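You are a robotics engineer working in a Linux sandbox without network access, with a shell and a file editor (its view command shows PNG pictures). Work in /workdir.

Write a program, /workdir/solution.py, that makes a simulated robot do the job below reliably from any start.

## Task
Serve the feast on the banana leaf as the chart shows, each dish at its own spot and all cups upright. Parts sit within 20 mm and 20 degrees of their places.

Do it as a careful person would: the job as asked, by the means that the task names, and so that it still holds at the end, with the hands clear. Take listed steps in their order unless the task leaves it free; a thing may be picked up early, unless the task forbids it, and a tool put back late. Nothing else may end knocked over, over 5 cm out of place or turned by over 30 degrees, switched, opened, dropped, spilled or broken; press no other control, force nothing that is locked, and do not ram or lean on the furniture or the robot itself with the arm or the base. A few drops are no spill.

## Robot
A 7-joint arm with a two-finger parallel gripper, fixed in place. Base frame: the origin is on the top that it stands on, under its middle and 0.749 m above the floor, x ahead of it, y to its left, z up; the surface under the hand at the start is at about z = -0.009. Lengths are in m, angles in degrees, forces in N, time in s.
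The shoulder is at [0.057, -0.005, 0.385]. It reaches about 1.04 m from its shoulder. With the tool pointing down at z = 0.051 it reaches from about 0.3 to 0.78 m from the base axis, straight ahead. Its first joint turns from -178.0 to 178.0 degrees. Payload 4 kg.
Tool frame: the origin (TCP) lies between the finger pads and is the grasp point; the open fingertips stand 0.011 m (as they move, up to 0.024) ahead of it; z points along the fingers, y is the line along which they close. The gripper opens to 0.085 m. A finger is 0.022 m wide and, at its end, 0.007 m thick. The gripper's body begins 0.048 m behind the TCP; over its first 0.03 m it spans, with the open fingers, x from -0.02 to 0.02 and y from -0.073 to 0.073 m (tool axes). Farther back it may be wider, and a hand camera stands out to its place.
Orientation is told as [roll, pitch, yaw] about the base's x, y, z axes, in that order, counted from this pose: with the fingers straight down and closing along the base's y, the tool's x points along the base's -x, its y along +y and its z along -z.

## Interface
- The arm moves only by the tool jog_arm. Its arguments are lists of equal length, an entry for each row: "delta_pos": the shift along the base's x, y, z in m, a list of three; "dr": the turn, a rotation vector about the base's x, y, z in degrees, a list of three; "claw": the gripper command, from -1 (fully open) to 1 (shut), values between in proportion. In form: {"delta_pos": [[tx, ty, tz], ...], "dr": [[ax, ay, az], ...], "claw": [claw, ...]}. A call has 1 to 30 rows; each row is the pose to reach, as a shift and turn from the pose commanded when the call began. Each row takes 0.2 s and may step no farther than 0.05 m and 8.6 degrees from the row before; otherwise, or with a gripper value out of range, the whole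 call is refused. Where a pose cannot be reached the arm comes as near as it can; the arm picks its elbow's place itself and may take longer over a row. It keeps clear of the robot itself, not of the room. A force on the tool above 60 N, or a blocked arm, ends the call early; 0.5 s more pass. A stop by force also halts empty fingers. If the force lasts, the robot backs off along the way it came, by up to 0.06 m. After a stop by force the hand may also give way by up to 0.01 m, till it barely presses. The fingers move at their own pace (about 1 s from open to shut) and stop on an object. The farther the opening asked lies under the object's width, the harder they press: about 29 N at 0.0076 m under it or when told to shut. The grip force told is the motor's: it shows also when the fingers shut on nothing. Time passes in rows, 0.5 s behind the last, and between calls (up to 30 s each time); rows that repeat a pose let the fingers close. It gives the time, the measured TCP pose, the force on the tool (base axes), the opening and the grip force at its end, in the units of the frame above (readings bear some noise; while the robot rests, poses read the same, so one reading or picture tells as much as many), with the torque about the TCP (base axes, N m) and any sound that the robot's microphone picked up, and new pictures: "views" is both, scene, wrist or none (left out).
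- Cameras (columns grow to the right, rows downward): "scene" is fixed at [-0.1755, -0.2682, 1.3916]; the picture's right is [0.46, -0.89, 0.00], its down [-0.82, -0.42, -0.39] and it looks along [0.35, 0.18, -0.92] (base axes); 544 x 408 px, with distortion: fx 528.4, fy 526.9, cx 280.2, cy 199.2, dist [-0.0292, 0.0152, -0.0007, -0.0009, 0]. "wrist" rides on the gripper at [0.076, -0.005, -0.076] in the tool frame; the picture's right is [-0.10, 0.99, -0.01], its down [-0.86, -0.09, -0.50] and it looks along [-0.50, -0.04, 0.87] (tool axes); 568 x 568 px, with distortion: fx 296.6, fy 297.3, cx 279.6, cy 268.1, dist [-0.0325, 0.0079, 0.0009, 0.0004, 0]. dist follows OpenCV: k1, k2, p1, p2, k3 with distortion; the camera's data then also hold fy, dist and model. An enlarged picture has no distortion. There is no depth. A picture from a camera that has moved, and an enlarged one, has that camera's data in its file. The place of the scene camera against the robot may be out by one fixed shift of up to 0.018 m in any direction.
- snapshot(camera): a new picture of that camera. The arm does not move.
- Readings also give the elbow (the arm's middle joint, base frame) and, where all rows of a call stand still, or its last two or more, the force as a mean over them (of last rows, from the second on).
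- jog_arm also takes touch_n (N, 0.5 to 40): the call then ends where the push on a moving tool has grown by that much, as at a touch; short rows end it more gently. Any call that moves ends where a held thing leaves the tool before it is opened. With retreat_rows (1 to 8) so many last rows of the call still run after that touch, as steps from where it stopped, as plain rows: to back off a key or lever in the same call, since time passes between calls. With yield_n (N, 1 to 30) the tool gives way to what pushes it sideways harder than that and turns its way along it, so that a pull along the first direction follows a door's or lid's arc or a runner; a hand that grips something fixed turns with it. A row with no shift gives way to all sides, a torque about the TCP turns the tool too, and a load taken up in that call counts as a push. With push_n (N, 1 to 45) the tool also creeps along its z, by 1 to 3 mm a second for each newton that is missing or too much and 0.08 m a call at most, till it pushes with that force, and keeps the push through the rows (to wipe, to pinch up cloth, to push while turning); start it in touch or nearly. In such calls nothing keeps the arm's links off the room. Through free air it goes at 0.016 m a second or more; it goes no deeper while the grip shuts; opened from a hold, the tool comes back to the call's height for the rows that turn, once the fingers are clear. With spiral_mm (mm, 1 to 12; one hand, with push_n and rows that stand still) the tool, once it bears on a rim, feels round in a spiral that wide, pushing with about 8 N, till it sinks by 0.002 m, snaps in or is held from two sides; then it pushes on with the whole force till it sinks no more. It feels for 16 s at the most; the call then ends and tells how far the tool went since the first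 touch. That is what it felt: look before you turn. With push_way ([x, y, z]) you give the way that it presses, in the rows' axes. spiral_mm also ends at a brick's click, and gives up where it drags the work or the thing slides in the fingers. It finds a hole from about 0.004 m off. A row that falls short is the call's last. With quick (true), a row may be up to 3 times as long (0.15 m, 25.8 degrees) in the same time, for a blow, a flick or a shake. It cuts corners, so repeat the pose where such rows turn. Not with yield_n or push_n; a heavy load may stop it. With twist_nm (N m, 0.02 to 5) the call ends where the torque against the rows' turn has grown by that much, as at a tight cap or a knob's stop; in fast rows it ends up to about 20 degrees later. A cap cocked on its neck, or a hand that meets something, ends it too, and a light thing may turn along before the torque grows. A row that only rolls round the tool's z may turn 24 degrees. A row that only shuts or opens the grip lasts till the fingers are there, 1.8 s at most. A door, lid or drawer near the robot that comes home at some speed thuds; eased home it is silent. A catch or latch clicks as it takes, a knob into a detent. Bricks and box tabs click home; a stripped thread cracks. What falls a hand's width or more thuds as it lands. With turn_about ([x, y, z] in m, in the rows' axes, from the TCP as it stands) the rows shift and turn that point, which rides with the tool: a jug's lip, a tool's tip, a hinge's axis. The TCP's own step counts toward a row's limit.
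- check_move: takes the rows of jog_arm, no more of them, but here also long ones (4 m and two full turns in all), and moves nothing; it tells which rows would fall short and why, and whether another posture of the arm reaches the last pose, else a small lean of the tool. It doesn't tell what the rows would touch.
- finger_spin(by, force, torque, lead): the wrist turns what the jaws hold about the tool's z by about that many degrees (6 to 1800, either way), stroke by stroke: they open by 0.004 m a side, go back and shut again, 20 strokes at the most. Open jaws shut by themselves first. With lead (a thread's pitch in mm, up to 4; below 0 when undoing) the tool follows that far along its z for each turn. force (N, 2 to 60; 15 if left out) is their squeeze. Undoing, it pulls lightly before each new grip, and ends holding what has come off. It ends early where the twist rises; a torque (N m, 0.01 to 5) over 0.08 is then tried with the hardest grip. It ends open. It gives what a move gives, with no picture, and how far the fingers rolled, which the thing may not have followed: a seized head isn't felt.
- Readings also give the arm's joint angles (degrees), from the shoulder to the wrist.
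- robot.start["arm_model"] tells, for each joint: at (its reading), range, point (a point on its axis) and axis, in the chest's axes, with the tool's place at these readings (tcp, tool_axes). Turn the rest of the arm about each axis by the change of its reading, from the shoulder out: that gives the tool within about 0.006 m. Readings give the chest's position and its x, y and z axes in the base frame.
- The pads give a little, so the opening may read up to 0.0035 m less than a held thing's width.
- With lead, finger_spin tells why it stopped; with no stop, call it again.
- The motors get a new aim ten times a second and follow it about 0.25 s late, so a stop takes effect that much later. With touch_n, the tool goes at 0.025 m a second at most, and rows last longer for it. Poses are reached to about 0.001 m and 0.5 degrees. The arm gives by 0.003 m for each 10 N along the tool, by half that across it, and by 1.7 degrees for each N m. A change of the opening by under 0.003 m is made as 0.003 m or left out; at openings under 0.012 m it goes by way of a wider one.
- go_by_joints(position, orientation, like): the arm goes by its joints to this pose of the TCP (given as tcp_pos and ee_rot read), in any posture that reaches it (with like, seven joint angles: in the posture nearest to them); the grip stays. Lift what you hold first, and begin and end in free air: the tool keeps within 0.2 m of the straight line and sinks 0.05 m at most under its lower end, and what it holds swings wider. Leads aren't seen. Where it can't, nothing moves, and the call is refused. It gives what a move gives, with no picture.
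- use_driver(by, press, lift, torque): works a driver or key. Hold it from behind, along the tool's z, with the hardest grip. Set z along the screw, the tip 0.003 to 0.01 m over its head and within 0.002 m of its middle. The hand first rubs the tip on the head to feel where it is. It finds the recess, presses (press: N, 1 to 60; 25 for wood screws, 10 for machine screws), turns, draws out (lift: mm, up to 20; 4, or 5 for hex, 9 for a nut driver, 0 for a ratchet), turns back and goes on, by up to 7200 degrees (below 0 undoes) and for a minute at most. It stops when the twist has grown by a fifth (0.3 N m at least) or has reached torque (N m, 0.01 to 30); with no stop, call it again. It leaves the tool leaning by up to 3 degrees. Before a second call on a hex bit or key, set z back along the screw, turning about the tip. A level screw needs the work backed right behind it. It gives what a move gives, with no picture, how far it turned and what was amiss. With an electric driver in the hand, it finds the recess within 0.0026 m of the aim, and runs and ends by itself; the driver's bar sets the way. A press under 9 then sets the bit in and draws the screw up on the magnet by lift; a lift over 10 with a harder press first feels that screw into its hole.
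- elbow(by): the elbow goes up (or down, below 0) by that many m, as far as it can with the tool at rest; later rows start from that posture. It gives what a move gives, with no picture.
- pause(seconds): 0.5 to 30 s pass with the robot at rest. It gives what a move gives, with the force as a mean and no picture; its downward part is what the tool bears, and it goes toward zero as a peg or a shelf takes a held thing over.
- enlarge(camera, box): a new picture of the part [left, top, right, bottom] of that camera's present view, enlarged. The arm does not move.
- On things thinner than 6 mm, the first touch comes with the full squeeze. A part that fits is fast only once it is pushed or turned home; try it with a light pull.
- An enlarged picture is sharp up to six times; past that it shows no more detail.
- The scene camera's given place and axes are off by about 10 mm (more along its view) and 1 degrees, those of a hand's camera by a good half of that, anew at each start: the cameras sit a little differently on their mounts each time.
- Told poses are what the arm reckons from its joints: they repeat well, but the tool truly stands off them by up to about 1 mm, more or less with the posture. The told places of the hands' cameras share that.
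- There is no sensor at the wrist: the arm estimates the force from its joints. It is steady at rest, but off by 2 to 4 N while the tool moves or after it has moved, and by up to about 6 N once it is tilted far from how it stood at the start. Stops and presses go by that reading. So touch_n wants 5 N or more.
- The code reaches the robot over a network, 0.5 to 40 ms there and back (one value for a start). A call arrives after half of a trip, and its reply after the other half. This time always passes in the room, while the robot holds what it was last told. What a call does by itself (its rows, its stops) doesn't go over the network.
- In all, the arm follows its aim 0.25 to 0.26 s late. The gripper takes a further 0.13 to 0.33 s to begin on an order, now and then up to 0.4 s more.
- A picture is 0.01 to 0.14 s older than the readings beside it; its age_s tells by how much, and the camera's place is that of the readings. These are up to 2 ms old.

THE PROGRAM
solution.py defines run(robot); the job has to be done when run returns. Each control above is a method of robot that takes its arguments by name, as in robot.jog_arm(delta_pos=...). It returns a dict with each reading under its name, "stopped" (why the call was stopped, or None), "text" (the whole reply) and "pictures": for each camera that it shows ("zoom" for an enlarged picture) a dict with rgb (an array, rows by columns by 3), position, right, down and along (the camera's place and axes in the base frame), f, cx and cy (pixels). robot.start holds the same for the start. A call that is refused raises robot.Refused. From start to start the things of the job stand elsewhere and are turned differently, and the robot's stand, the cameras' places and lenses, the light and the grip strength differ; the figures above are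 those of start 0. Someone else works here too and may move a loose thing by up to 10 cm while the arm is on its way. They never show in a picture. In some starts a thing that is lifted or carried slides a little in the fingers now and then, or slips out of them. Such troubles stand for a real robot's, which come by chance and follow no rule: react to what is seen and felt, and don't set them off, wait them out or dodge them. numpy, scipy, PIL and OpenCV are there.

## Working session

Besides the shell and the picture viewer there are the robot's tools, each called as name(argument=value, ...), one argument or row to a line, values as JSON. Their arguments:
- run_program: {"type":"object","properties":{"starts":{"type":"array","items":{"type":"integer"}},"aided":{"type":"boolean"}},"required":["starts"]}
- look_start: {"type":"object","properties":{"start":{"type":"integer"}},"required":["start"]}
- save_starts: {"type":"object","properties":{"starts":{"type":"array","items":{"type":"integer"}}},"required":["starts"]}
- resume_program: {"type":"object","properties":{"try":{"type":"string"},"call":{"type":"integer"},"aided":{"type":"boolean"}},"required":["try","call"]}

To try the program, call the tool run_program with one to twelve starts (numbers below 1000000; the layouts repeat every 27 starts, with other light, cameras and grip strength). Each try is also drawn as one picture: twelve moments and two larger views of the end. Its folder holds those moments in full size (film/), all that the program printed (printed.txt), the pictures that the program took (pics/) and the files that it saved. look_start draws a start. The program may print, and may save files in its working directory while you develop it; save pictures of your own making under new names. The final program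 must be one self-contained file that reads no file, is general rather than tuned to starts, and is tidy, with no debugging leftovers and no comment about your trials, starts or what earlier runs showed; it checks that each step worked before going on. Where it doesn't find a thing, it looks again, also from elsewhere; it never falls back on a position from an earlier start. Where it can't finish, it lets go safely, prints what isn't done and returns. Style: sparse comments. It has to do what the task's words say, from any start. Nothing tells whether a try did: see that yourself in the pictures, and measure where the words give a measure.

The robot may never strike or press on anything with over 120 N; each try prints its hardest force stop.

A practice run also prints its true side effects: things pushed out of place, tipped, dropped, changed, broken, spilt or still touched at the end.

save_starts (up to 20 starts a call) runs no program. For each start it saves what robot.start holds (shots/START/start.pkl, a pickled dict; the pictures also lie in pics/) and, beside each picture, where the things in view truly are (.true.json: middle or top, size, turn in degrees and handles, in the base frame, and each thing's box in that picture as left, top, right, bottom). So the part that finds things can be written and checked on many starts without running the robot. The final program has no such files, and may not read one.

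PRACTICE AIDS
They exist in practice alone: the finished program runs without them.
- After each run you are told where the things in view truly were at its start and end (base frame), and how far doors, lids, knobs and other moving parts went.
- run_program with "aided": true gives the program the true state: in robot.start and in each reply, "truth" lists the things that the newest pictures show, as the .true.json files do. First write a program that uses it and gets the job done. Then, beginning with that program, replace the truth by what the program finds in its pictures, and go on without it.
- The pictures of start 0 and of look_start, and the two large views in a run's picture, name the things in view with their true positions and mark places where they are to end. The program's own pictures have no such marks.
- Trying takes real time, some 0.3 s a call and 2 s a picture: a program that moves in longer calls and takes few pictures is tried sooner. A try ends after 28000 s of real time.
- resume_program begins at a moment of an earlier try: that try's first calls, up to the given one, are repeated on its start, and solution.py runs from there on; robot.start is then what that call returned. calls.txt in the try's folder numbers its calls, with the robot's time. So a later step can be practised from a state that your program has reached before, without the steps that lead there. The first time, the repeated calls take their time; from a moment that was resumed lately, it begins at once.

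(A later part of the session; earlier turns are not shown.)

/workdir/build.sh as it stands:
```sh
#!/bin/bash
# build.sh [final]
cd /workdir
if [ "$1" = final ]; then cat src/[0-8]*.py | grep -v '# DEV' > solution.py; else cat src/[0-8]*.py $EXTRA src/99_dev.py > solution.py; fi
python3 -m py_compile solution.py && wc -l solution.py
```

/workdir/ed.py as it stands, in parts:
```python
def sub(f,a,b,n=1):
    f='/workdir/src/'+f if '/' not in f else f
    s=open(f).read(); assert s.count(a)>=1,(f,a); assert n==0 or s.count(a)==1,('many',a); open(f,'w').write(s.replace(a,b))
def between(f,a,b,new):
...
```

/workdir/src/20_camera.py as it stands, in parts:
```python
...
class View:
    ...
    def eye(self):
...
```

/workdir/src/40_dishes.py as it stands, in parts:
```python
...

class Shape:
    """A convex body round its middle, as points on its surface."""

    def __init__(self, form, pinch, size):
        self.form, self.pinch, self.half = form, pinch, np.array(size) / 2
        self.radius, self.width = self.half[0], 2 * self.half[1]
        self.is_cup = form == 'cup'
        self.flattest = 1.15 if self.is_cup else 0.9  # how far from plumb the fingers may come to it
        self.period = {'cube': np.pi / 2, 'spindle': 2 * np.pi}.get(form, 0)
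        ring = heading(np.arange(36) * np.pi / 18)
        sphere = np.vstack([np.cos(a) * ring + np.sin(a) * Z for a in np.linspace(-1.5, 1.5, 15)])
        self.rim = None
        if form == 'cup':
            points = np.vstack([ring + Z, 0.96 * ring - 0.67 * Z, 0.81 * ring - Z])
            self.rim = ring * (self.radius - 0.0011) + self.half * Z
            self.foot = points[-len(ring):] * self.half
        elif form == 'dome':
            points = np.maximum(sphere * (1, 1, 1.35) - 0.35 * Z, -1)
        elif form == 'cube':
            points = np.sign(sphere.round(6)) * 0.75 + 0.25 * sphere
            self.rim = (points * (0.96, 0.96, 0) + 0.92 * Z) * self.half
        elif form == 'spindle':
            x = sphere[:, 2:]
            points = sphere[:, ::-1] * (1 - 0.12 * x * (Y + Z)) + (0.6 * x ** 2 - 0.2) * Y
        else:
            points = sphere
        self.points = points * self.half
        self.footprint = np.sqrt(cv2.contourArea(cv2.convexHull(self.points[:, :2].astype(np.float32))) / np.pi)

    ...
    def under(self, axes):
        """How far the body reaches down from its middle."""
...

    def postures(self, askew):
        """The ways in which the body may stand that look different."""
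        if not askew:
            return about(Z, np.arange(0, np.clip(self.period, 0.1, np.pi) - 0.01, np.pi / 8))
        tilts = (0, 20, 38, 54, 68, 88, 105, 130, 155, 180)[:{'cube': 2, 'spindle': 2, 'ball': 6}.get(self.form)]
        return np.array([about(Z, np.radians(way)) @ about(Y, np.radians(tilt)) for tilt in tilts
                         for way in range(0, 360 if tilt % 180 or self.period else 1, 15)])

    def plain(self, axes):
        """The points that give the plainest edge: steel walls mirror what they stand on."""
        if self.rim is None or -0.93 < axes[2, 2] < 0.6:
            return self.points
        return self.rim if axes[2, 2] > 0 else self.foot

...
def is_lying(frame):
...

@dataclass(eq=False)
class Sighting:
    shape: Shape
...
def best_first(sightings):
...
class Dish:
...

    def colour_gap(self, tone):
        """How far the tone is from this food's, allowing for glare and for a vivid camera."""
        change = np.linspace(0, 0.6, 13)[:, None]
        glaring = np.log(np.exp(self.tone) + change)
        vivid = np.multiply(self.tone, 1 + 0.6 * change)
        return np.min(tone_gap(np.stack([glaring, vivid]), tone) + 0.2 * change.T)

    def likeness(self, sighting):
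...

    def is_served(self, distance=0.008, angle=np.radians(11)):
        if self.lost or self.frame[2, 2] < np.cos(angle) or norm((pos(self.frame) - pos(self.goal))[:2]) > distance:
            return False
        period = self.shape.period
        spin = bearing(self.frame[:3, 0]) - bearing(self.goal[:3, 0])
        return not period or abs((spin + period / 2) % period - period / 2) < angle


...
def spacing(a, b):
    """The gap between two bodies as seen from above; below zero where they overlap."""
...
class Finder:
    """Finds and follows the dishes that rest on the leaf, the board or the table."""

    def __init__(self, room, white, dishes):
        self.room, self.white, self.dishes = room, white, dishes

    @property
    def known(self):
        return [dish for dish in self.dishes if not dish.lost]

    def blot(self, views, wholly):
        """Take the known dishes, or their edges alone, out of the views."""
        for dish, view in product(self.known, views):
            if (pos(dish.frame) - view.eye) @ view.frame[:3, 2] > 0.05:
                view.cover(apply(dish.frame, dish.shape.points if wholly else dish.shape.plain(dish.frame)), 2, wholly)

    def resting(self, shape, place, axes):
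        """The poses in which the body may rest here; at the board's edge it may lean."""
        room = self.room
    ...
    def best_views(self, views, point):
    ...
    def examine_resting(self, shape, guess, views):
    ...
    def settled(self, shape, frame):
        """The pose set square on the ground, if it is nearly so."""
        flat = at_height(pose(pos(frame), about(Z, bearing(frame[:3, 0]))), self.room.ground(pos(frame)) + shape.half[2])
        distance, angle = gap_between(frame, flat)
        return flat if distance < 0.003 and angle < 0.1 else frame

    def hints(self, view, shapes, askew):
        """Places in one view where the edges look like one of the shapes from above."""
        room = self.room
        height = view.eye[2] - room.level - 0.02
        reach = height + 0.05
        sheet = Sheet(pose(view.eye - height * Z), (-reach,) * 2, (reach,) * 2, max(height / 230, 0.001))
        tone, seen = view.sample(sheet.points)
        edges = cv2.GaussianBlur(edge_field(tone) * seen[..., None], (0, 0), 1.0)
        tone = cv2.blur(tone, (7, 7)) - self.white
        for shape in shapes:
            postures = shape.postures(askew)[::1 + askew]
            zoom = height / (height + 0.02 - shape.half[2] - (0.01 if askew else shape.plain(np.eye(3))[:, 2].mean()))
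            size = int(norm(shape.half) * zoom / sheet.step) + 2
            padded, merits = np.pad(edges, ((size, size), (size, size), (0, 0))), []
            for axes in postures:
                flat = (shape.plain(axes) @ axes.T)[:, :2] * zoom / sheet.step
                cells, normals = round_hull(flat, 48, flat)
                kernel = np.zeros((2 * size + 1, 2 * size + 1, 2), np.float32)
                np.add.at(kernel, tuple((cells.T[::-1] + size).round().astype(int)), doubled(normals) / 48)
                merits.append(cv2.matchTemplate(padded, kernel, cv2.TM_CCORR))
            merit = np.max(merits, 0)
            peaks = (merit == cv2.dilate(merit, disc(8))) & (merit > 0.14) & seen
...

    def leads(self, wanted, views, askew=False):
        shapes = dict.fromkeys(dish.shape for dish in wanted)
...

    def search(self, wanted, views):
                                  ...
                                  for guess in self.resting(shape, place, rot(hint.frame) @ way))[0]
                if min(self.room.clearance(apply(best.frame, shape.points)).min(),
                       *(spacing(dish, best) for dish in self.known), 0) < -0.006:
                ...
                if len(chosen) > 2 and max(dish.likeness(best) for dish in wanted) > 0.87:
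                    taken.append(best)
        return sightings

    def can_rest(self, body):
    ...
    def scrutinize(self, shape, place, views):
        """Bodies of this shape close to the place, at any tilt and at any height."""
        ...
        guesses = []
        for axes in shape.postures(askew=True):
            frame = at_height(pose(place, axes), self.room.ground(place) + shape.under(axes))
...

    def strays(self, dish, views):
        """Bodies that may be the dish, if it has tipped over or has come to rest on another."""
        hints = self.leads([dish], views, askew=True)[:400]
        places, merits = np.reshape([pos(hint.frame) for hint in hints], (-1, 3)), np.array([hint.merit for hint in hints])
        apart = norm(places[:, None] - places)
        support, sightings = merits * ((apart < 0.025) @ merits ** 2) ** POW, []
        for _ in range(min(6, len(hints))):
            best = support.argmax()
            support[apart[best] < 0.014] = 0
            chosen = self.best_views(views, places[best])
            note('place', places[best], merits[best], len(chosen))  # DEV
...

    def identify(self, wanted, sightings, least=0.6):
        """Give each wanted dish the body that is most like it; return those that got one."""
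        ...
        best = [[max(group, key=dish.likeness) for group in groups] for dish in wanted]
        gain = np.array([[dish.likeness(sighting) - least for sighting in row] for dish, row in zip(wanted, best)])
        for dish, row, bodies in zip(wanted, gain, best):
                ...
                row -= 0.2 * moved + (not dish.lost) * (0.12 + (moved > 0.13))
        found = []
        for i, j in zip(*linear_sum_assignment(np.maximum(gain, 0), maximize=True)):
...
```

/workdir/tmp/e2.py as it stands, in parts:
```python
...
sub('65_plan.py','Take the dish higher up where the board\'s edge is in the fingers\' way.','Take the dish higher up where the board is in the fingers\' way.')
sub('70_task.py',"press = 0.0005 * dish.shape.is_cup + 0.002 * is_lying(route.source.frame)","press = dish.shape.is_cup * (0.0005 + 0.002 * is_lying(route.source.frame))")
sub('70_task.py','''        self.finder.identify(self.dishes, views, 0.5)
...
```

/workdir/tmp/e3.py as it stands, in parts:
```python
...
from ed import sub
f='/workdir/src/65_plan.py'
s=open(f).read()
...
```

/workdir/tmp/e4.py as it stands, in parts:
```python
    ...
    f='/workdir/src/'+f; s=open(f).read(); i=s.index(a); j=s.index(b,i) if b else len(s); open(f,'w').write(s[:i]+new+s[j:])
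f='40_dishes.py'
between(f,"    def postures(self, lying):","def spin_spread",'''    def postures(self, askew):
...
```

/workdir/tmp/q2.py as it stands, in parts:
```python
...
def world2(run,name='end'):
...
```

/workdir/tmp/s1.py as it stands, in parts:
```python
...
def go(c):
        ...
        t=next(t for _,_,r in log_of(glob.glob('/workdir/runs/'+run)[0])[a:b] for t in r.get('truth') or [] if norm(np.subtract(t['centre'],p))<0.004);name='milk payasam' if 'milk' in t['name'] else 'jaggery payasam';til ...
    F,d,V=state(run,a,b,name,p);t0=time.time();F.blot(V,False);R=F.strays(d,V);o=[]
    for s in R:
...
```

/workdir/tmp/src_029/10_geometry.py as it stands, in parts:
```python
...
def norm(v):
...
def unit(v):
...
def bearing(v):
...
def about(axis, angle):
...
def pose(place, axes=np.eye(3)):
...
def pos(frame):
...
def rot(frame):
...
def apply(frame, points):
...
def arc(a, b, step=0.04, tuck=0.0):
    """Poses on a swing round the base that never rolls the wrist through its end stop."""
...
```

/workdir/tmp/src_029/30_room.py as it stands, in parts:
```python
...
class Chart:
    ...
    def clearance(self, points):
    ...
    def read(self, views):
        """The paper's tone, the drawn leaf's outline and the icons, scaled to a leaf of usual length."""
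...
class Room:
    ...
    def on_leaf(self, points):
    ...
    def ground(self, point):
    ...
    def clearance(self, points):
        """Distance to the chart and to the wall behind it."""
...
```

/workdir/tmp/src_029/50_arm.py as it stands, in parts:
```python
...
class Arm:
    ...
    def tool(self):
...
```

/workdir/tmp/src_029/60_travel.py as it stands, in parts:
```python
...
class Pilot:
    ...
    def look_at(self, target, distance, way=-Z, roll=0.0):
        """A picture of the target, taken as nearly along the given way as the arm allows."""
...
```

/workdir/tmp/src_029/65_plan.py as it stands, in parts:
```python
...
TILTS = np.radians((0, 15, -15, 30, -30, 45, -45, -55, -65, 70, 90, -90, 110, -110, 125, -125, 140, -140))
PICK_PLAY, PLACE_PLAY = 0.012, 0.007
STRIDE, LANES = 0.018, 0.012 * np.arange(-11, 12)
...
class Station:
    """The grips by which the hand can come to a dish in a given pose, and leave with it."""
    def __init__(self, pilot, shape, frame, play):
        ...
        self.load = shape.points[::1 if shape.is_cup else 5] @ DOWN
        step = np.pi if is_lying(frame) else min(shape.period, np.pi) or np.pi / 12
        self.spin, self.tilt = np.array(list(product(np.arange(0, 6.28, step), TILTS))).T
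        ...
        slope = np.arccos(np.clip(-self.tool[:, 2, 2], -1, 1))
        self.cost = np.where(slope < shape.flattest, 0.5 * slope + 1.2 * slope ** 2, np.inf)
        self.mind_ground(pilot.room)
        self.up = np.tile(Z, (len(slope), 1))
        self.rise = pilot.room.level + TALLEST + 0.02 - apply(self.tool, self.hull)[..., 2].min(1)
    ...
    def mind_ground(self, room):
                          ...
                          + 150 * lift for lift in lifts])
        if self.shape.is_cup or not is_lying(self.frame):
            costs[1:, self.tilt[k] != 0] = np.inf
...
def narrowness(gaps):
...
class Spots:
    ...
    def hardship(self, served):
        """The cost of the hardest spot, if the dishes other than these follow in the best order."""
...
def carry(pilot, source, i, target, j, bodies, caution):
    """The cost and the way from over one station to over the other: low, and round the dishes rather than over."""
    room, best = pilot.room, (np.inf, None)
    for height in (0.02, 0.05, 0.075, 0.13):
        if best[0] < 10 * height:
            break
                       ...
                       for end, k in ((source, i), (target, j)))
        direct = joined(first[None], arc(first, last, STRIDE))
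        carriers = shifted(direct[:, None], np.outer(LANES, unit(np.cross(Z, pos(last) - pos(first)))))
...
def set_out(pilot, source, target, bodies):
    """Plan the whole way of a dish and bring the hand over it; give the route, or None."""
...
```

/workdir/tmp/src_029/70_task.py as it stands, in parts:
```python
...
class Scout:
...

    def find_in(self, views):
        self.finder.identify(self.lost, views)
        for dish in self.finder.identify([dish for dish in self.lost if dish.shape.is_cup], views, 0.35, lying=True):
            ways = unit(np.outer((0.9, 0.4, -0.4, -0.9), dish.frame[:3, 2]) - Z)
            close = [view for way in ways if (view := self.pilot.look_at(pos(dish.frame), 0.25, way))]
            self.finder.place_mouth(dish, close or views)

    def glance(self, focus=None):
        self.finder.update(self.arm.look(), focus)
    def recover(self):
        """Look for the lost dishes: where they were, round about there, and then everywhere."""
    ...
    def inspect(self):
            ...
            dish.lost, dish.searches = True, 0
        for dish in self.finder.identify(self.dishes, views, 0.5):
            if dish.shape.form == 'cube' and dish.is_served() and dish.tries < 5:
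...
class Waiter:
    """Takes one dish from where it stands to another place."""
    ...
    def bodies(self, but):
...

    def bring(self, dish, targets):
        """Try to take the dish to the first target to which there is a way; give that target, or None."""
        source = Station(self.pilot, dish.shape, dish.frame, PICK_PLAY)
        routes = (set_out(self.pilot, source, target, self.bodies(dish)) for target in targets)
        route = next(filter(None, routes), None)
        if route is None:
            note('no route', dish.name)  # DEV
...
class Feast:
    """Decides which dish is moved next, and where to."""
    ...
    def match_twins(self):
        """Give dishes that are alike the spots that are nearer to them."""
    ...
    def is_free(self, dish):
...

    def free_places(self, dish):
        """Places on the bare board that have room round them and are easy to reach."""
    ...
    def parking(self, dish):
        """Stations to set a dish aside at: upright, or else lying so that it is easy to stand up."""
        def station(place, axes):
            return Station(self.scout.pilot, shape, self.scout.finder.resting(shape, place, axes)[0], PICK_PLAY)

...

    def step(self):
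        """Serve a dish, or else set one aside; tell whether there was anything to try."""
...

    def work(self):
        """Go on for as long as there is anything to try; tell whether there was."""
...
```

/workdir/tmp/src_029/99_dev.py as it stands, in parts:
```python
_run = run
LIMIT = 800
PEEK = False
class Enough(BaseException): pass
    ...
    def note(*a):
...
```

```bash
cd /workdir && cat ed.py && cat > tmp/e30.py <<'EOF'
import sys; sys.path.insert(0,'/workdir')
from ed import *
f='40_dishes.py'
between(f,"    def postures(self, askew):","    def plain(self",'''    def postures(self, tilts):
        """The ways in which the body may stand at these tilts that look different."""
        most = {'cube': 20, 'spindle': 20, 'ball': 90}.get(self.form, 180)
        level = np.arange(0, np.clip(self.period, 0.1, np.pi) - 0.01, np.pi / 8)
        return np.array([about(Z, way) @ about(Y, np.radians(tilt)) for tilt in np.unique(np.minimum(tilts, most))
                         for way in (np.arange(24) * np.pi / 12 if tilt % 180 else level)])

''')
sub(f,"self.flattest = 1.15 if self.is_cup else 0.9 ","self.flattest = 0.9 if form == 'cube' else 1.15 ")
sub(f,'''

class Shape:''','''
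UPRIGHT, LYING, ASKEW = (0,), (90,), (0, 20, 38, 54, 68, 88, 105, 130, 155, 180)


class Shape:''')
sub(f,'''        """The pose set square on the ground, if it is nearly so."""
''','''        """The pose set square on the ground, if it is nearly so; a round body gets a level y axis."""
        if is_lying(frame) and not shape.period:
            return pose(pos(frame), about(Z, bearing(frame[:3, 2])) @ about(Y, np.arccos(max(frame[2, 2], -1))))
''')
sub(f,"def hints(self, view, shapes, askew):","def hints(self, view, shapes, tilts):")
between(f,"            postures = shape.postures(askew)","            size = int(",'''            postures = shape.postures(tilts)[::2 if tilts is ASKEW else 1]
            edge = np.mean([shape.under(axes) + (shape.plain(axes) @ axes[2]).mean() for axes in postures])
            zoom = height / (height + 0.02 - edge)
''')
between(f,"    def leads(self","                if min(self.room.clearance(apply(best",'''    def leads(self, wanted, views, tilts):
        self.blot(views, wholly=False)
        return best_first(hint for view in views if wanted for hint in self.hints(view, shapes_of(wanted), tilts))

    def search(self, wanted, views, tilts=UPRIGHT):
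        """Bodies that rest on the ground and may be the wanted dishes."""
        taken, sightings, tried = self.known, [], []
        for hint in self.leads(wanted, views, tilts):
            shape, place = hint.shape, pos(hint.frame)
            if tilts is UPRIGHT and min(dish.colour_gap(hint.tone) for dish in wanted if dish.shape is shape) > 0.3:
                continue
            earlier = [norm(pos(other.frame) - place) for other in tried if other.shape is shape]
            if len(earlier) > 40 or min(earlier, default=1) < 0.005 or any(spacing(t, hint) < -0.008 for t in taken):
                continue
            tried.append(hint)
            if chosen := self.best_views(views, place):
                ways = about(Z, np.array([0, np.pi] if tilts is LYING or shape.form == 'spindle' else [0]))
                best = best_first(self.examine_resting(shape, guess, chosen) for way in ways
                                  for guess in self.resting(shape, place, way @ rot(hint.frame)))[0]
''')
sub(f,'''                    taken.append(best)
        return sightings
''','''                    taken.append(best)
        return best_first(sightings)
''')
sub(f,"shape.postures(askew=True)","shape.postures(ASKEW)")
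between(f,"    def strays(self","    def identify(",'''    def strays(self, dish, views):
        """Bodies that may be the dish, if it has tipped over or has come to rest on another."""
        sightings = []
        for lead in apart(self.search([dish], views, LYING), 2) + apart(self.leads([dish], views, ASKEW), 5):
            chosen = self.best_views(views, pos(lead.frame))
            if len(chosen) > 1:
                sightings += self.scrutinize(dish.shape, pos(lead.frame), chosen)
        return apart(sorted(sightings, key=dish.claim, reverse=True), 3)

''')
between(f,"        gain = np.array([[dish.likeness(sighting) - least","        found = []",'''        gain = np.array([[dish.claim(sighting) - least for sighting in row] for dish, row in zip(wanted, best)])
''')
sub(f,'''    def is_served(self''','''    def claim(self, sighting):
        """The likeness, less the more the dish would have to have moved."""
        moved = 0 if self.frame is None else norm(pos(sighting.frame) - pos(self.frame))
        return self.likeness(sighting) - 0.2 * moved - (not self.lost) * (0.12 + (moved > 0.13))

    def is_served(self''')
sub(f,'''@dataclass(eq=False)
class Dish:''','''def apart(sightings, count):
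    """The first so many sightings that are not at the same place."""
    kept = []
    for sighting in sightings:
        if len(kept) < count and all(norm(pos(sighting.frame) - pos(other.frame)) > 0.014 for other in kept):
            kept.append(sighting)
    return kept


def shapes_of(dishes):
    return list(dict.fromkeys(dish.shape for dish in dishes))


@dataclass(eq=False)
class Dish:''')
EOF
python3 tmp/e30.py; cd tmp; sed -i 's/;F.blot(V,False);R=F.strays/;R=F.strays/' s1.py; nproc; time OMP_NUM_THREADS=1 python3 s1.py
```

```text
def sub(f,a,b,n=1):
    f='/workdir/src/'+f if '/' not in f else f
    s=open(f).read(); assert s.count(a)>=1,(f,a); assert n==0 or s.count(a)==1,('many',a); open(f,'w').write(s.replace(a,b))
def between(f,a,b,new):
    f='/workdir/src/'+f; s=open(f).read(); i=s.index(a); j=s.index(b,i) if b else len(s); open(f,'w').write(s[:i]+new+s[j:])
2
219 240 pumpk T67 V5 37s e3 t67 a8 m0.85 l0.62 | e303 t153 a98 m0.30 l0.23 | e241 t59 a-90 m0.28 l0.21
219 251 pumpk T67 V4 26s e3 t69 a6 m0.87 l0.68 | e102 t178 a137 m0.44 l0.37 | e15 t104 a16 m0.41 l0.34
219 334 rice T102 V5 26s e2 t108 a162 m0.93 l0.91 | e14 t16 a-40 m0.76 l0.72 | e231 t56 a-174 m0.42 l0.07
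219 436 pumpk T180 V4 28s e4 t171 a36 m0.83 l0.76 | e219 t2 a160 m0.74 l0.13 | e217 t13 a-82 m0.72 l0.11
222 249 curd T0 V4 30s e3 t5 a67 m0.93 l0.93 | e140 t82 a146 m0.45 l0.38 | e99 t88 a39 m0.38 l0.31
222 445 pappa T57 V5 23s e1 t54 a-102 m0.98 l0.92 | e356 t78 a178 m0.60 l-0.03 | e378 t78 a-168 m0.55 l-0.07
222 700 curd T68 V5 35s e2 t72 a45 m0.82 l0.75 | e151 t5 a86 m0.76 l0.64 | e42 t69 a-47 m0.50 l0.43
235 331 jagge T89 V5 29s e481 t39 a164 m0.77 l0.70 | e25 t50 a94 m0.74 l0.67 | e3 t90 a-2 m0.71 l0.64
231 290 jagge T89 V5 34s e348 t44 a-91 m0.69 l0.62 | e2 t91 a97 m0.65 l0.58 | e361 t88 a130 m0.39 l0.32
217 0 milk  T89 V19 62s e1 t91 a-173 m0.70 l0.63 | e322 t54 a179 m0.48 l0.41 | e23 t38 a86 m0.52 l0.41
217 45 milk  T89 V4 25s e1 t91 a-173 m0.86 l0.61 | e23 t73 a84 m0.43 l0.36 | e20 t125 a12 m0.37 l0.30
225 0 milk  T89 V19 55s e2 t94 a-88 m0.63 l0.56 | e673 t52 a-28 m0.39 l0.33 | e320 t104 a101 m0.31 l0.24
225 42 milk  T89 V4 25s e2 t89 a-88 m0.81 l0.74 | e216 t123 a-86 m0.42 l0.35 | e224 t71 a85 m0.38 l0.31
240 0 jagge T89 V19 57s e3 t90 a-175 m0.60 l0.53 | e18 t107 a-168 m0.48 l0.41 | e694 t104 a-89 m0.28 l0.21
240 41 jagge T89 V4 26s e2 t90 a-175 m0.79 l0.72 | e70 t90 a94 m0.39 l0.32 | e36 t24 a32 m0.37 l0.18
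real	4m23.590s
user	8m31.211s
sys	0m6.559s
```

```bash
cd /workdir && cat > tmp/e31.py <<'EOF'
import sys; sys.path.insert(0,'/workdir')
from ed import *
f='70_task.py'
between(f,"    def find_in(self, views):","    def glance(",'''    def find_upright(self, views, least):
        return self.finder.identify(self.lost, self.finder.search(self.lost, views), least)

    def find_stray(self, dish, views):
        """Take a closer look at what may be the dish, tipped over or resting on another."""
        for stray in self.finder.strays(dish, views) if dish.lost else ():
            note('stray', dish.name, pos(stray.frame), stray.frame[:3, 2].round(2), round(dish.claim(stray), 2))  # DEV
            if dish.lost and dish.claim(stray) > 0.35:
                ways = unit(np.array([(0.9, 0, -1), (0.3, 0.4, -1), (-0.3, -0.4, -1), (-0.9, 0, -1)]))
                close = [view for way in ways @ about(Z, bearing(stray.frame[:3, 2])).T
                         if (view := self.pilot.look_at(pos(stray.frame), 0.25, way))]
                self.finder.identify(self.lost, self.finder.strays(dish, close + views * (len(close) < 3)), 0.5)

    def find_in(self, views):
        self.find_upright(views, 0.6)
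        for dish in self.lost:
            self.find_stray(dish, views)

''')
sub(f,'''                    self.finder.identify(self.lost, views)
            if dish.lost and views:
                self.find_in(views)
''','''                    self.find_upright(views, 0.68)
            self.find_stray(dish, views)
''')
sub(f,"for dish in self.finder.identify(self.dishes, views, 0.5):","for dish in self.find_upright(views, 0.5):")
sub(f,'''    def free_places(self''','''    def is_buried(self, dish):
        return any(spacing(dish, other) < -0.008 and other.bottom > dish.bottom + 0.01
                   for other in self.dishes if not other.lost)

    def free_places(self''')
between(f,"    def step(self):","    def work(",'''    def set_aside(self, dish):
        note('--- park?', dish.name, dish.parked)  # DEV
        if station := self.waiter.bring(dish, self.parking(dish)):
            note('parked at', pos(station.frame), station.frame[:3, 2])  # DEV
            dish.parked = norm(pos(dish.frame) - pos(station.frame)) < 0.03
        return station is not None

    def dig_out(self, dish):
        """Set aside the neighbours that leave the hand no room, till the dish itself can be taken."""
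        dish.tries += 2
        for _ in range(4):
            source = Station(self.scout.pilot, dish.shape, dish.frame, PICK_PLAY)
            near = [other for other in self.scout.finder.known if other is not dish and spacing(dish, other) < 0.12]
            costs = np.reshape([source.costs([(other.shape, other.frame)]) for other in near], (-1, len(source.cost)))
            grip = np.argmin(source.cost + np.minimum(costs - np.minimum(source.cost, 9), 5).sum(0))
            hindering = [near[k] for k in np.argsort(-costs[:, grip]) if costs[k, grip] > source.cost[grip]]
            note('--- dig', dish.name, [other.name for other in hindering])  # DEV
            if not any(self.set_aside(other) for other in hindering if not self.is_buried(other)):
                break
            self.scout.recover()
            if dish.lost or self.set_aside(dish):
                break

    def step(self):
        """Serve a dish, or else set one aside; tell whether there was anything to try."""
        self.match_twins()
        served = [dish for dish in self.dishes if dish.is_served()]
        waiting = [dish for dish in self.scout.finder.known
                   if dish not in served and dish.tries < 10 and not self.is_buried(dish)]
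        waiting.sort(key=lambda dish: (dish.tries // 3, self.room.ground(pos(dish.frame)) < self.room.level,
                                       -self.room.on_leaf(pos(dish.goal))[1]))
        bearable = max(self.spots.hardship(served) + 0.2, 1.0)
        for dish in waiting:
            if self.is_free(dish) and self.spots.hardship(served + [dish]) <= bearable:
                note('--- serve', dish.name, dish.tries, pos(dish.frame))  # DEV
                if self.waiter.bring(dish, [self.spots.stations[dish]]):
                    return True
        if any(self.set_aside(dish) for dish in waiting if is_lying(dish.frame) or not dish.parked):
            return True
        if waiting:
            self.dig_out(waiting[0])
        return bool(waiting)

''')
f='40_dishes.py'
sub(f,'''    def colour_gap(self''','''    @property
    def bottom(self):
        return pos(self.frame)[2] - self.shape.under(rot(self.frame))

    def colour_gap(self''')
f='65_plan.py'
sub(f,"step = np.pi if is_lying(frame) else min(shape.period, np.pi) or np.pi / 12","step = min(shape.period, np.pi) or np.pi / 12")
sub(f,'''0.5 * slope + 1.2 * slope ** 2, np.inf)
''','''0.5 * slope + 1.2 * slope ** 2, np.inf)
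        self.cost += 4 * is_lying(frame) * abs(self.tool[:, 2, 1])
''')
sub(f,"if self.shape.is_cup or not is_lying(self.frame):","if self.shape.form != 'cube' or not is_lying(self.frame):")
EOF
python3 tmp/e31.py; cat tmp/q4.py; cat fake.py; grep -n "DROP\|no route\|park" runs/029_start232*/dev.txt | head -30
```

```text
from q2 import *
def go4(run):
    N=[];S['PEEK']=False;S['KK']=float(os.environ.get('KK',0));S['note']=lambda *a:N.append(' '.join(map(str,a)))
    fk,sc=world2(run,'first');w=Waiter(sc);t0=time.time();fe=Feast(sc,w);E=[]
    tr=w.transfer
    def transfer(dish,route):
        c=pos(route.way@np.linalg.inv(route.source.hold[route.take]))
        g=np.min([s.distance(f,c*(1,1,0)+pos(f)*Z) for s,f in w.bodies(dish)],0)
        E.append((len(c),(g<dish.shape.half[1]).sum(),(g<0.3*dish.shape.half[1]).sum(),(c[:,2].max()-dish.shape.half[2]-sc.room.level)))
        tr(dish,route)
    w.transfer=transfer
    fe.work();E=np.array(E)
    return run[-3:],len(E),E[:,0].sum(),E[:,1].sum()/E[:,0].sum(),E[:,2].sum()/E[:,0].sum(),E[:,3].mean(),sum(not d.is_served() for d in sc.dishes),time.time()-t0,max(float(n.split()[1]) for n in N if n.startswith('route'))
if __name__=='__main__':
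    from multiprocessing import Pool
    cv2.setNumThreads(0);A=[]
    for l in Pool(2).imap(go4,[os.path.basename(r) for r in sorted(glob.glob('/workdir/runs/'+(sys.argv[1] if sys.argv[1:] else '027')+'*'))]): print(l[0],np.round(l[1:],3).tolist(),flush=True);A.append(l[1:])
    print(np.mean(A,0).round(3).tolist())
"""Kinematic stand-in for the robot, for planner tests."""
from dev import *
class Fake:
    class Refused(Exception): pass
    def __init__(s,S,start):
        s.S=S;s.start=start;s.K=S['Kinematics'](start);s.q=np.radians(start['joint angles']);s.T=s.K.forward(s.q[None])[0][0];s.t=0;s.w=0.085;s.joints=0
    def reply(s):
        S=s.S;T=s.K.forward(s.q[None])[0][0]
        return {'stopped':None,'t':s.t,'text':'','tcp_pos':T[:3,3].tolist(),'ee_rot':S['Rotation'].from_matrix(T[:3,:3]@S['TOLD_ZERO']).as_euler('xyz',degrees=True).tolist(),'joint angles':np.degrees(s.q).tolist(),'gripper_width':s.w,'gripper_force':0,'pictures':s.start['pictures']}
    def jog_arm(s,delta_pos,dr,claw,**k):
        S=s.S;W=S['pose'](s.T[:3,3]+np.array(delta_pos),S['turn'](np.radians(dr))@s.T[:3,:3])
        d,a=S['gap_between'](np.concatenate([s.T[None],W[:-1]]),W);assert d.max()<0.05 and a.max()<np.radians(8.6),(d.max(),np.degrees(a.max()))
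        for T in W: s.q=s.K.solve(s.q[None],T[None],10)[0][0]
        s.T=W[-1];s.t+=0.5+0.2*len(W);return s.reply()
    def go_by_joints(s,position,orientation,like):
        s.t+=abs(np.degrees(s.q)-like).max()/20;s.q=np.radians(like);s.T=s.K.forward(s.q[None])[0][0];s.joints+=1;return s.reply()
    def check_move(s,**k): return {'text':'every row is in reach'}
43:[49 184s] DROP pappadam 0.143 [ 0.3225 -0.1667  0.0382]
126:[211 563s] DROP chunk 0.0 [ 0.448  -0.153   0.0677]
133:[223 579s] no route chunk
141:[235 614s] no route chunk
149:[246 643s] no route chunk
155:[256 660s] DROP rice 0.071 [ 0.3208 -0.475   0.0766]
162:[268 675s] no route chunk
170:[279 701s] no route chunk
178:[290 723s] no route chunk
184:[302 751s] DROP milk payasam 0.008 [ 0.3693 -0.0597  0.0857]
196:[314 768s] no route chunk
198:[314 768s] no route milk payasam
199:[314 768s] --- park? chunk False
200:[314 768s] no route chunk
201:[314 768s] --- park? milk payasam False
202:[314 770s] no route milk payasam
229:[329 817s] no route chunk
231:[329 818s] no route milk payasam
232:[329 818s] --- park? chunk False
233:[329 818s] no route chunk
234:[329 818s] --- park? milk payasam False
235:[329 820s] no route milk payasam
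```

```bash
cd /workdir && cat > tmp/e32.py <<'EOF'
import sys; sys.path.insert(0,'/workdir')
from ed import *
f='70_task.py'
between(f,"    def set_aside(self","    def work(",'''    def put_in_place(self, dish):
        if self.is_free(dish): note('--- serve', dish.name, dish.tries, pos(dish.frame))  # DEV
        return self.is_free(dish) and self.waiter.bring(dish, [self.spots.stations[dish]]) is not None

    def set_aside(self, dish):
        note('--- park?', dish.name, dish.parked)  # DEV
        if station := self.waiter.bring(dish, self.parking(dish)):
            note('parked at', pos(station.frame), station.frame[:3, 2])  # DEV
            dish.parked = norm(pos(dish.frame) - pos(station.frame)) < 0.03
        return station is not None

    def hindrances(self, dish):
        """The dishes that leave the hand the least room at this one or, once it is parked, at its spot."""
        station = self.spots.stations[dish] if dish.parked else self.waiter.station(dish.shape, dish.frame)
        near = sorted((other for other in self.scout.finder.known if other is not dish),
                      key=lambda other: spacing(station, other))
        if not near or not len(station.usable):
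            return []
        gaps = np.array([station.gaps([(other.shape, other.frame)], station.usable) for other in near])
        grip = np.argmin(station.cost[station.usable] + np.minimum(narrowness(gaps), 4).sum(0))
        return [near[k] for k in np.argsort(np.minimum(gaps[:, grip], 0.01), kind='stable')[:4]]

    def make_room(self, dish):
        """Set neighbours aside till the dish can be moved."""
        dish.tries += 3
        for other in self.hindrances(dish):
            note('--- make room', dish.name, other.name)  # DEV
            if self.can_take(other) and self.set_aside(other):
                self.scout.recover()
                if dish.lost or (self.put_in_place if dish.parked else self.set_aside)(dish):
                    return

    def step(self):
        """Serve a dish, or else set one aside; tell whether there was anything to try."""
        self.match_twins()
        served = [dish for dish in self.dishes if dish.is_served()]
        waiting = [dish for dish in self.dishes if dish not in served and self.can_take(dish)]
        waiting.sort(key=lambda dish: (dish.tries // 3, self.room.ground(pos(dish.frame)) < self.room.level,
                                       -self.room.on_leaf(pos(dish.goal))[1]))
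        bearable = max(self.spots.hardship(served) + 0.2, 1.0)
        if any(self.put_in_place(dish) for dish in waiting if self.spots.hardship(served + [dish]) <= bearable):
            return True
        if waiting and not any(self.set_aside(dish) for dish in waiting if is_lying(dish.frame) or not dish.parked):
            self.make_room(min(waiting, key=lambda dish: (dish.parked, dish.tries)))
        return bool(waiting)

''')
between(f,"    def is_buried(self","    def free_places(",'''    def can_take(self, dish):
        """Tell whether the dish is known, not given up, and has no other resting on it."""
        return not dish.lost and dish.tries < 12 and not any(
            other.bottom > dish.bottom + 0.01 and spacing(dish, other) < -0.008 for other in self.scout.finder.known)

''')
sub(f,'''    def bring(self''','''    def station(self, shape, frame):
        return Station(self.pilot, shape, frame, PICK_PLAY)

    def bring(self''')
sub(f,"source = Station(self.pilot, dish.shape, dish.frame, PICK_PLAY)","source = self.station(dish.shape, dish.frame)")
sub(f,"return Station(self.scout.pilot, shape, self.scout.finder.resting(shape, place, axes)[0], PICK_PLAY)","return self.waiter.station(shape, self.scout.finder.resting(shape, place, axes)[0])")
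EOF
python3 tmp/e32.py; cat tmp/q2.py; cat tmp/q.py
```

```text
from q import *
from w import resume
import os
def world2(run,name='end'):
    run,room,D,F,views=resume(run,name)
    st=log_of(run)[0][2];st['pictures']['wrist']['rgb']=cv2.imread(st['pictures']['wrist']['file'])
    fk=F2(S,st);arm=Arm(fk);pilot=Pilot(arm,room);sc=Scout(pilot);sc.dishes,sc.finder=D,F
    sc.glance=sc.inspect=sc.recover=lambda *a:True
    pilot.rise();return fk,sc
def go2(run):
    N=[];S['PEEK']=False;S['note']=lambda *a:N.append(' '.join(map(str,a)))
    fk,sc=world2(run);fe=Feast(sc,Waiter(sc));o=[]
    for d in sc.dishes: d.frame=d.goal;d.lost=False
    for d in sc.dishes[15:17]:
        for k in (0,1):
            sides=rot(d.goal)@about(Z,k*np.pi/2+np.array([0,np.pi]))@about(Y,np.pi/2)
            d.frame=sc.finder.resting(d.shape,pos(d.goal),sides[np.argmin(sides[:,:,2]@rot(sc.room.leaf)@(X+Y))])[0];d.tries=1;d.parked=False
            N.clear();fe.work()
            o.append(('ok ' if d.is_served() else 'FAIL ')+','.join(n.split()[5]+':'+n.split()[1] for n in N if n.startswith('route')));d.frame=d.goal
    return run[-3:]+' '+' | '.join(o)
if __name__=='__main__':
    from multiprocessing import Pool
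    cv2.setNumThreads(0)
    for l in Pool(2).imap(go2,[os.path.basename(r) for r in sorted(glob.glob('/workdir/runs/02[67]*'))]): print(l,flush=True)
from p import *
class F2(Fake):
    def jog_arm(s,delta_pos,dr,claw,**k):
        s.w=(1-claw[-1])/2*0.085;r=super().jog_arm(delta_pos,dr,claw,**k);r["gripper_force"]=3;r['ft_force']=0;return r
def go(key):
    N=[];S["PEEK"]=False;S['note']=lambda *a:N.append(' '.join(map(str,a)))
    fk,arm,pilot,room,D,white=world(R[key]);fk.__class__=F2
    sc=Scout.__new__(Scout);sc.pilot,sc.arm,sc.room,sc.dishes=pilot,arm,room,D;sc.finder=Finder(room,white,D)
    for d in D:
        if is_lying(d.frame) and d.frame[:3,2]@(pos(d.frame)-pos(room.leaf))<0: d.frame=d.frame@pose(0*Z,about(X,np.pi))
    sc.glance=sc.inspect=sc.recover=sc.peek=lambda *a:True
    pilot.rise();t0=time.time()
    try: Feast(sc,Waiter(sc)).serve()
    except Trouble as e: N.append('TROUBLE %s'%e)
    open(f'q{key}.txt','w').write('\n'.join(N))
    rc=[float(n.split()[1]) for n in N if n.startswith('route')]
    return f"{key} cpu {time.time()-t0:.0f} sim {fk.t:.0f} joints {fk.joints} left {[d.name for d in D if not d.is_served()]} moves {len(rc)} worst {sorted(rc)[-3:]} {[n[:24] for n in N if n.startswith(('--- park','no route','TROUBLE','back','pick f','slip'))][:12]}"
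if __name__=='__main__':
    from multiprocessing import Pool
    cv2.setNumThreads(0)
    for l in Pool(2).imap(go,sys.argv[1:] or list(R)): print(l,flush=True)
```

```bash
cd /workdir && grep -n "def make_room\|def hindrances\|def can_take\|def find_stray\|def station\|is_buried\|POW" src/*.py; ./build.sh; cat > tmp/q5.py <<'EOF'
# offline: all served but one, which lands at a random place/posture on the leaf; can the plan put it right?
from q2 import *
def go5(a):
    run,seed=a
    N=[];S['PEEK']=False;S['note']=lambda *a:N.append(' '.join(map(str,a)))
    fk,sc=world2(run);fe=Feast(sc,Waiter(sc));o=[];rng=np.random.default_rng(seed)
    if seed<0+1 and '029' in run:
        for d in sc.dishes: d.lost=d.frame is None
        fe.work();return run+str([d.name for d in sc.dishes if not d.is_served()])+str([n[4:] for n in N if n.startswith('--- make')])
    for rep in range(4):
        for d in sc.dishes: d.frame=d.goal;d.lost=False;d.tries=1;d.parked=False
        d=sc.dishes[rng.integers(18)]
        tilt=rng.choice({'cup':[0,68,90,180] if d.shape.half[2]<0.02 else [0,90,90],'dome':[0,102]}.get(d.shape.form,[0]))
        for _ in range(3000):
            p=apply(sc.room.leaf,np.array([[rng.uniform(-.22,.22),rng.uniform(-.13,.14),0]]))[0]
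            d.frame=sc.finder.resting(d.shape,p,about(Z,rng.uniform(0,6.28))@about(Y,np.radians(tilt)))[0]
            g=min(spacing(e,d) for e in sc.dishes if e is not d)
            if 0<g<0.004 and sc.room.clearance(apply(d.frame,d.shape.points)).min()>0: break
        N.clear();t0=time.time();fe.work()
        o.append(('ok ' if all(e.is_served() for e in sc.dishes) else 'FAIL%s '%[e.name for e in sc.dishes if not e.is_served()])+'%s T%d moves %d room %d %.0fs'%(d.name[:6],tilt,sum(n.startswith('route') for n in N),sum(n.startswith('--- make') for n in N),time.time()-t0))
        if 'FAIL' in o[-1] or sum(n.startswith('route') for n in N)>9: open('q5_%s_%d.txt'%(run[-3:],rep),'w').write('\n'.join(N))
    return run[-3:]+' '+' | '.join(o)
if __name__=='__main__':
    from multiprocessing import Pool
    cv2.setNumThreads(0)
    jobs=[('029_start232',0)]+[(os.path.basename(r),k+1) for k,r in enumerate(sorted(glob.glob('/workdir/runs/027*')))]
    for l in Pool(2).imap(go5,[jobs[int(k)] for k in sys.argv[1:]] or jobs): print(l,flush=True)
EOF
cd tmp; time OMP_NUM_THREADS=1 timeout 560 python3 q5.py
```

```text
src/70_task.py:74:    def find_stray(self, dish, views):
src/70_task.py:133:    def station(self, shape, frame):
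src/70_task.py:257:    def can_take(self, dish):
src/70_task.py:280:        def station(place, axes):
src/70_task.py:301:    def hindrances(self, dish):
src/70_task.py:312:    def make_room(self, dish):
2021 solution.py
029_start232[]['make room chunk beet', 'make room milk payasam curd']
220 ok lime T90 moves 6 room 2 18s | ok chunk T0 moves 6 room 2 12s | ok avial T0 moves 1 room 0 1s | ok mango T0 moves 4 room 1 10s
real	9m20.011s
user	0m0.231s
sys	0m0.051s
```

```bash
cd /workdir/tmp && pkill -f q5.py; python3 - <<'EOF'
s=open('q5.py').read()
s=s.replace("S['note']=lambda *a:N.append(' '.join(map(str,a)))\n","""T=[1e18]
    def note(*a):
        N.append(' '.join(map(str,a)))
        if time.time()-T[0]>60: raise TimeoutError
    S['note']=note
""")
s=s.replace("N.clear();t0=time.time();fe.work()","""N.clear();T[0]=t0=time.time()
        try: fe.work()
        except TimeoutError: pass
        T[0]=1e18""")
s=s.replace("imap(","imap_unordered(")
open('q5.py','w').write(s)
EOF
time OMP_NUM_THREADS=1 timeout 560 python3 q5.py 2 3 4 5
```

```text
222 ok fritte T0 moves 4 room 1 12s | ok curd T0 moves 1 room 0 2s | ok pumpki T0 moves 1 room 0 2s | ok thoran T68 moves 7 room 2 23s
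223 ok pappad T0 moves 1 room 0 1s | ok chunk T0 moves 1 room 0 1s | ok avial T68 moves 1 room 0 1s | ok jagger T90 moves 4 room 1 12s
224 ok rice T102 moves 2 room 0 12s | ok rice T0 moves 1 room 0 2s | ok fritte T0 moves 1 room 0 1s | ok mango T90 moves 8 room 3 37s
221 FAIL['chunk'] chunk T0 moves 24 room 16 44s | ok beans T90 moves 5 room 1 19s | ok chunk T0 moves 4 room 1 8s | FAIL['pumpkin'] pumpki T180 moves 0 room 0 333s
real	6m50.410s
user	8m45.855s
sys	0m6.334s
```

```bash
cd /workdir/tmp && grep -v "^feel\|^travel\|^held" q5_221_0.txt | head -32 | cut -c1-150; echo; cat q5_221_3.txt | head
```

```text
--- serve chunk 1 [0.1557 0.3196 0.0171]
no route chunk
--- park? chunk False
no route chunk
--- make room chunk banana
--- park? banana False
no route banana
--- make room chunk pappadam
--- park? pappadam False
route 1.21 best 0.55 tilt 15 z 0.082 gaps [0.0125] [0.057]
parked at [0.0201 0.3815 0.0156] [0. 0. 1.]
--- park? chunk False
no route chunk
--- make room chunk chunk
--- park? chunk False
route 0.29 best 0.09 tilt 0 z 0.056 gaps [0.0153] [1.]
parked at [0.1077 0.4885 0.0151] [0. 0. 1.]
--- park? chunk False
no route chunk
--- make room chunk lime
--- park? lime False
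route 0.69 best 0.02 tilt 0 z 0.084 gaps [0.019] [0.0453]
parked at [ 0.4312 -0.0204  0.0182] [0. 0. 1.]
--- park? chunk False
no route chunk
--- serve lime 2 [ 0.4312 -0.0204  0.0182]
route 0.85 best 0.0 tilt 0 z 0.109 gaps [0.0453] [0.02]
--- serve chunk 2 [0.1077 0.4885 0.0151]
route 0.27 best 0.07 tilt 0 z 0.056 gaps [1.] [0.0163]
--- serve pappadam 2 [0.0201 0.3815 0.0156]
route 1.26 best 0.55 tilt 15 z 0.082 gaps [0.0494] [0.0127]
--- serve chunk 4 [0.1557 0.3196 0.0171]

--- serve pumpkin 1 [0.0978 0.3718 0.0213]
no route pumpkin
--- park? pumpkin False
no route pumpkin
```

```bash
cd /workdir && cat > tmp/e33.py <<'EOF'
import sys; sys.path.insert(0,'/workdir')
from ed import *
f='65_plan.py'
sub(f,'''    room, best = pilot.room, (np.inf, None)
''','''    room, best = pilot.room, (np.inf, None)
    lead = pose(0 * Z, rot(source.hold[i])) if is_lying(source.frame) else np.eye(4)
''')
sub(f,"arc(first, last, STRIDE))","arc(first @ lead, last @ lead, STRIDE) @ lead.T)")
f='70_task.py'
sub(f,'''    def station(self, shape, frame):
        return Station(self.pilot, shape, frame, PICK_PLAY)
''','''    def station(self, shape, frame, play=PICK_PLAY):
        return Station(self.pilot, shape, frame, play)
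''')
between(f,"        source = self.station(dish.shape, dish.frame)","        if route is None:",'''        bodies = self.bodies(dish)
        source = self.station(dish.shape, dish.frame)
        if source.costs(bodies).min() > 2.5:
            source = self.station(dish.shape, dish.frame, TIGHT_PLAY)
        routes = (set_out(self.pilot, source, target, bodies) for target in targets)
        route = next(filter(None, routes), None) if np.isfinite(source.costs(bodies)).any() else None
''')
sub('65_plan.py',"PICK_PLAY, PLACE_PLAY = 0.012, 0.007","PICK_PLAY, PLACE_PLAY, TIGHT_PLAY = 0.012, 0.007, 0.005")
EOF
python3 tmp/e33.py; cd tmp; time OMP_NUM_THREADS=1 timeout 560 python3 q5.py 2 6 7 8 9 10
```

```text
226 ok lime T90 moves 4 room 1 8s | FAIL['lime'] lime T180 moves 0 room 0 0s | ok mango T68 moves 4 room 1 9s | ok curd T0 moves 1 room 0 2s
228 ok banana T0 moves 1 room 0 0s | ok rice T102 moves 2 room 0 6s | ok rice T0 moves 1 room 0 1s | ok fritte T0 moves 4 room 1 10s
231 ok rice T0 moves 1 room 0 1s | ok milk p T0 moves 1 room 0 2s | ok chunk T0 moves 1 room 0 2s | ok chunk T0 moves 4 room 1 7s
221 FAIL['chunk'] chunk T0 moves 24 room 16 49s | ok beans T90 moves 5 room 1 14s | ok chunk T0 moves 4 room 1 9s | ok pumpki T180 moves 2 room 0 9s
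232 FAIL['mango'] mango T180 moves 0 room 0 0s | ok pumpki T68 moves 4 room 1 10s | ok lime T68 moves 1 room 0 2s | ok thoran T180 moves 2 room 0 7s
233 ok pappad T0 moves 4 room 1 11s | ok banana T0 moves 4 room 1 5s | ok chunk T0 moves 4 room 1 7s | ok thoran T90 moves 3 room 0 9s
real	2m4.698s
user	3m30.871s
sys	0m4.169s
```

```bash
cd /workdir && python3 - <<'EOF'
from ed import *
sub('65_plan.py',"if self.shape.form != 'cube' or not is_lying(self.frame):","if self.frame[2, 2] > (0.6 if self.shape.form == 'cube' else -0.9):")
sub('99_dev.py',"LIMIT = 800","LIMIT = 900")
EOF
cd tmp; OMP_NUM_THREADS=1 timeout 560 python3 q5.py 6 9; cd ..; EXTRA=tmp/x7.py ./build.sh; python3 -m pyflakes solution.py 2>/dev/null | grep -v "'note'\|'keep'" | head
```

```text
226 ok lime T90 moves 4 room 1 8s | ok lime T180 moves 4 room 1 11s | ok mango T68 moves 4 room 1 10s | ok curd T0 moves 1 room 0 2s
232 ok mango T180 moves 4 room 1 11s | ok pumpki T68 moves 4 room 1 11s | ok lime T68 moves 1 room 0 2s | ok thoran T180 moves 2 room 0 9s
2052 solution.py
```

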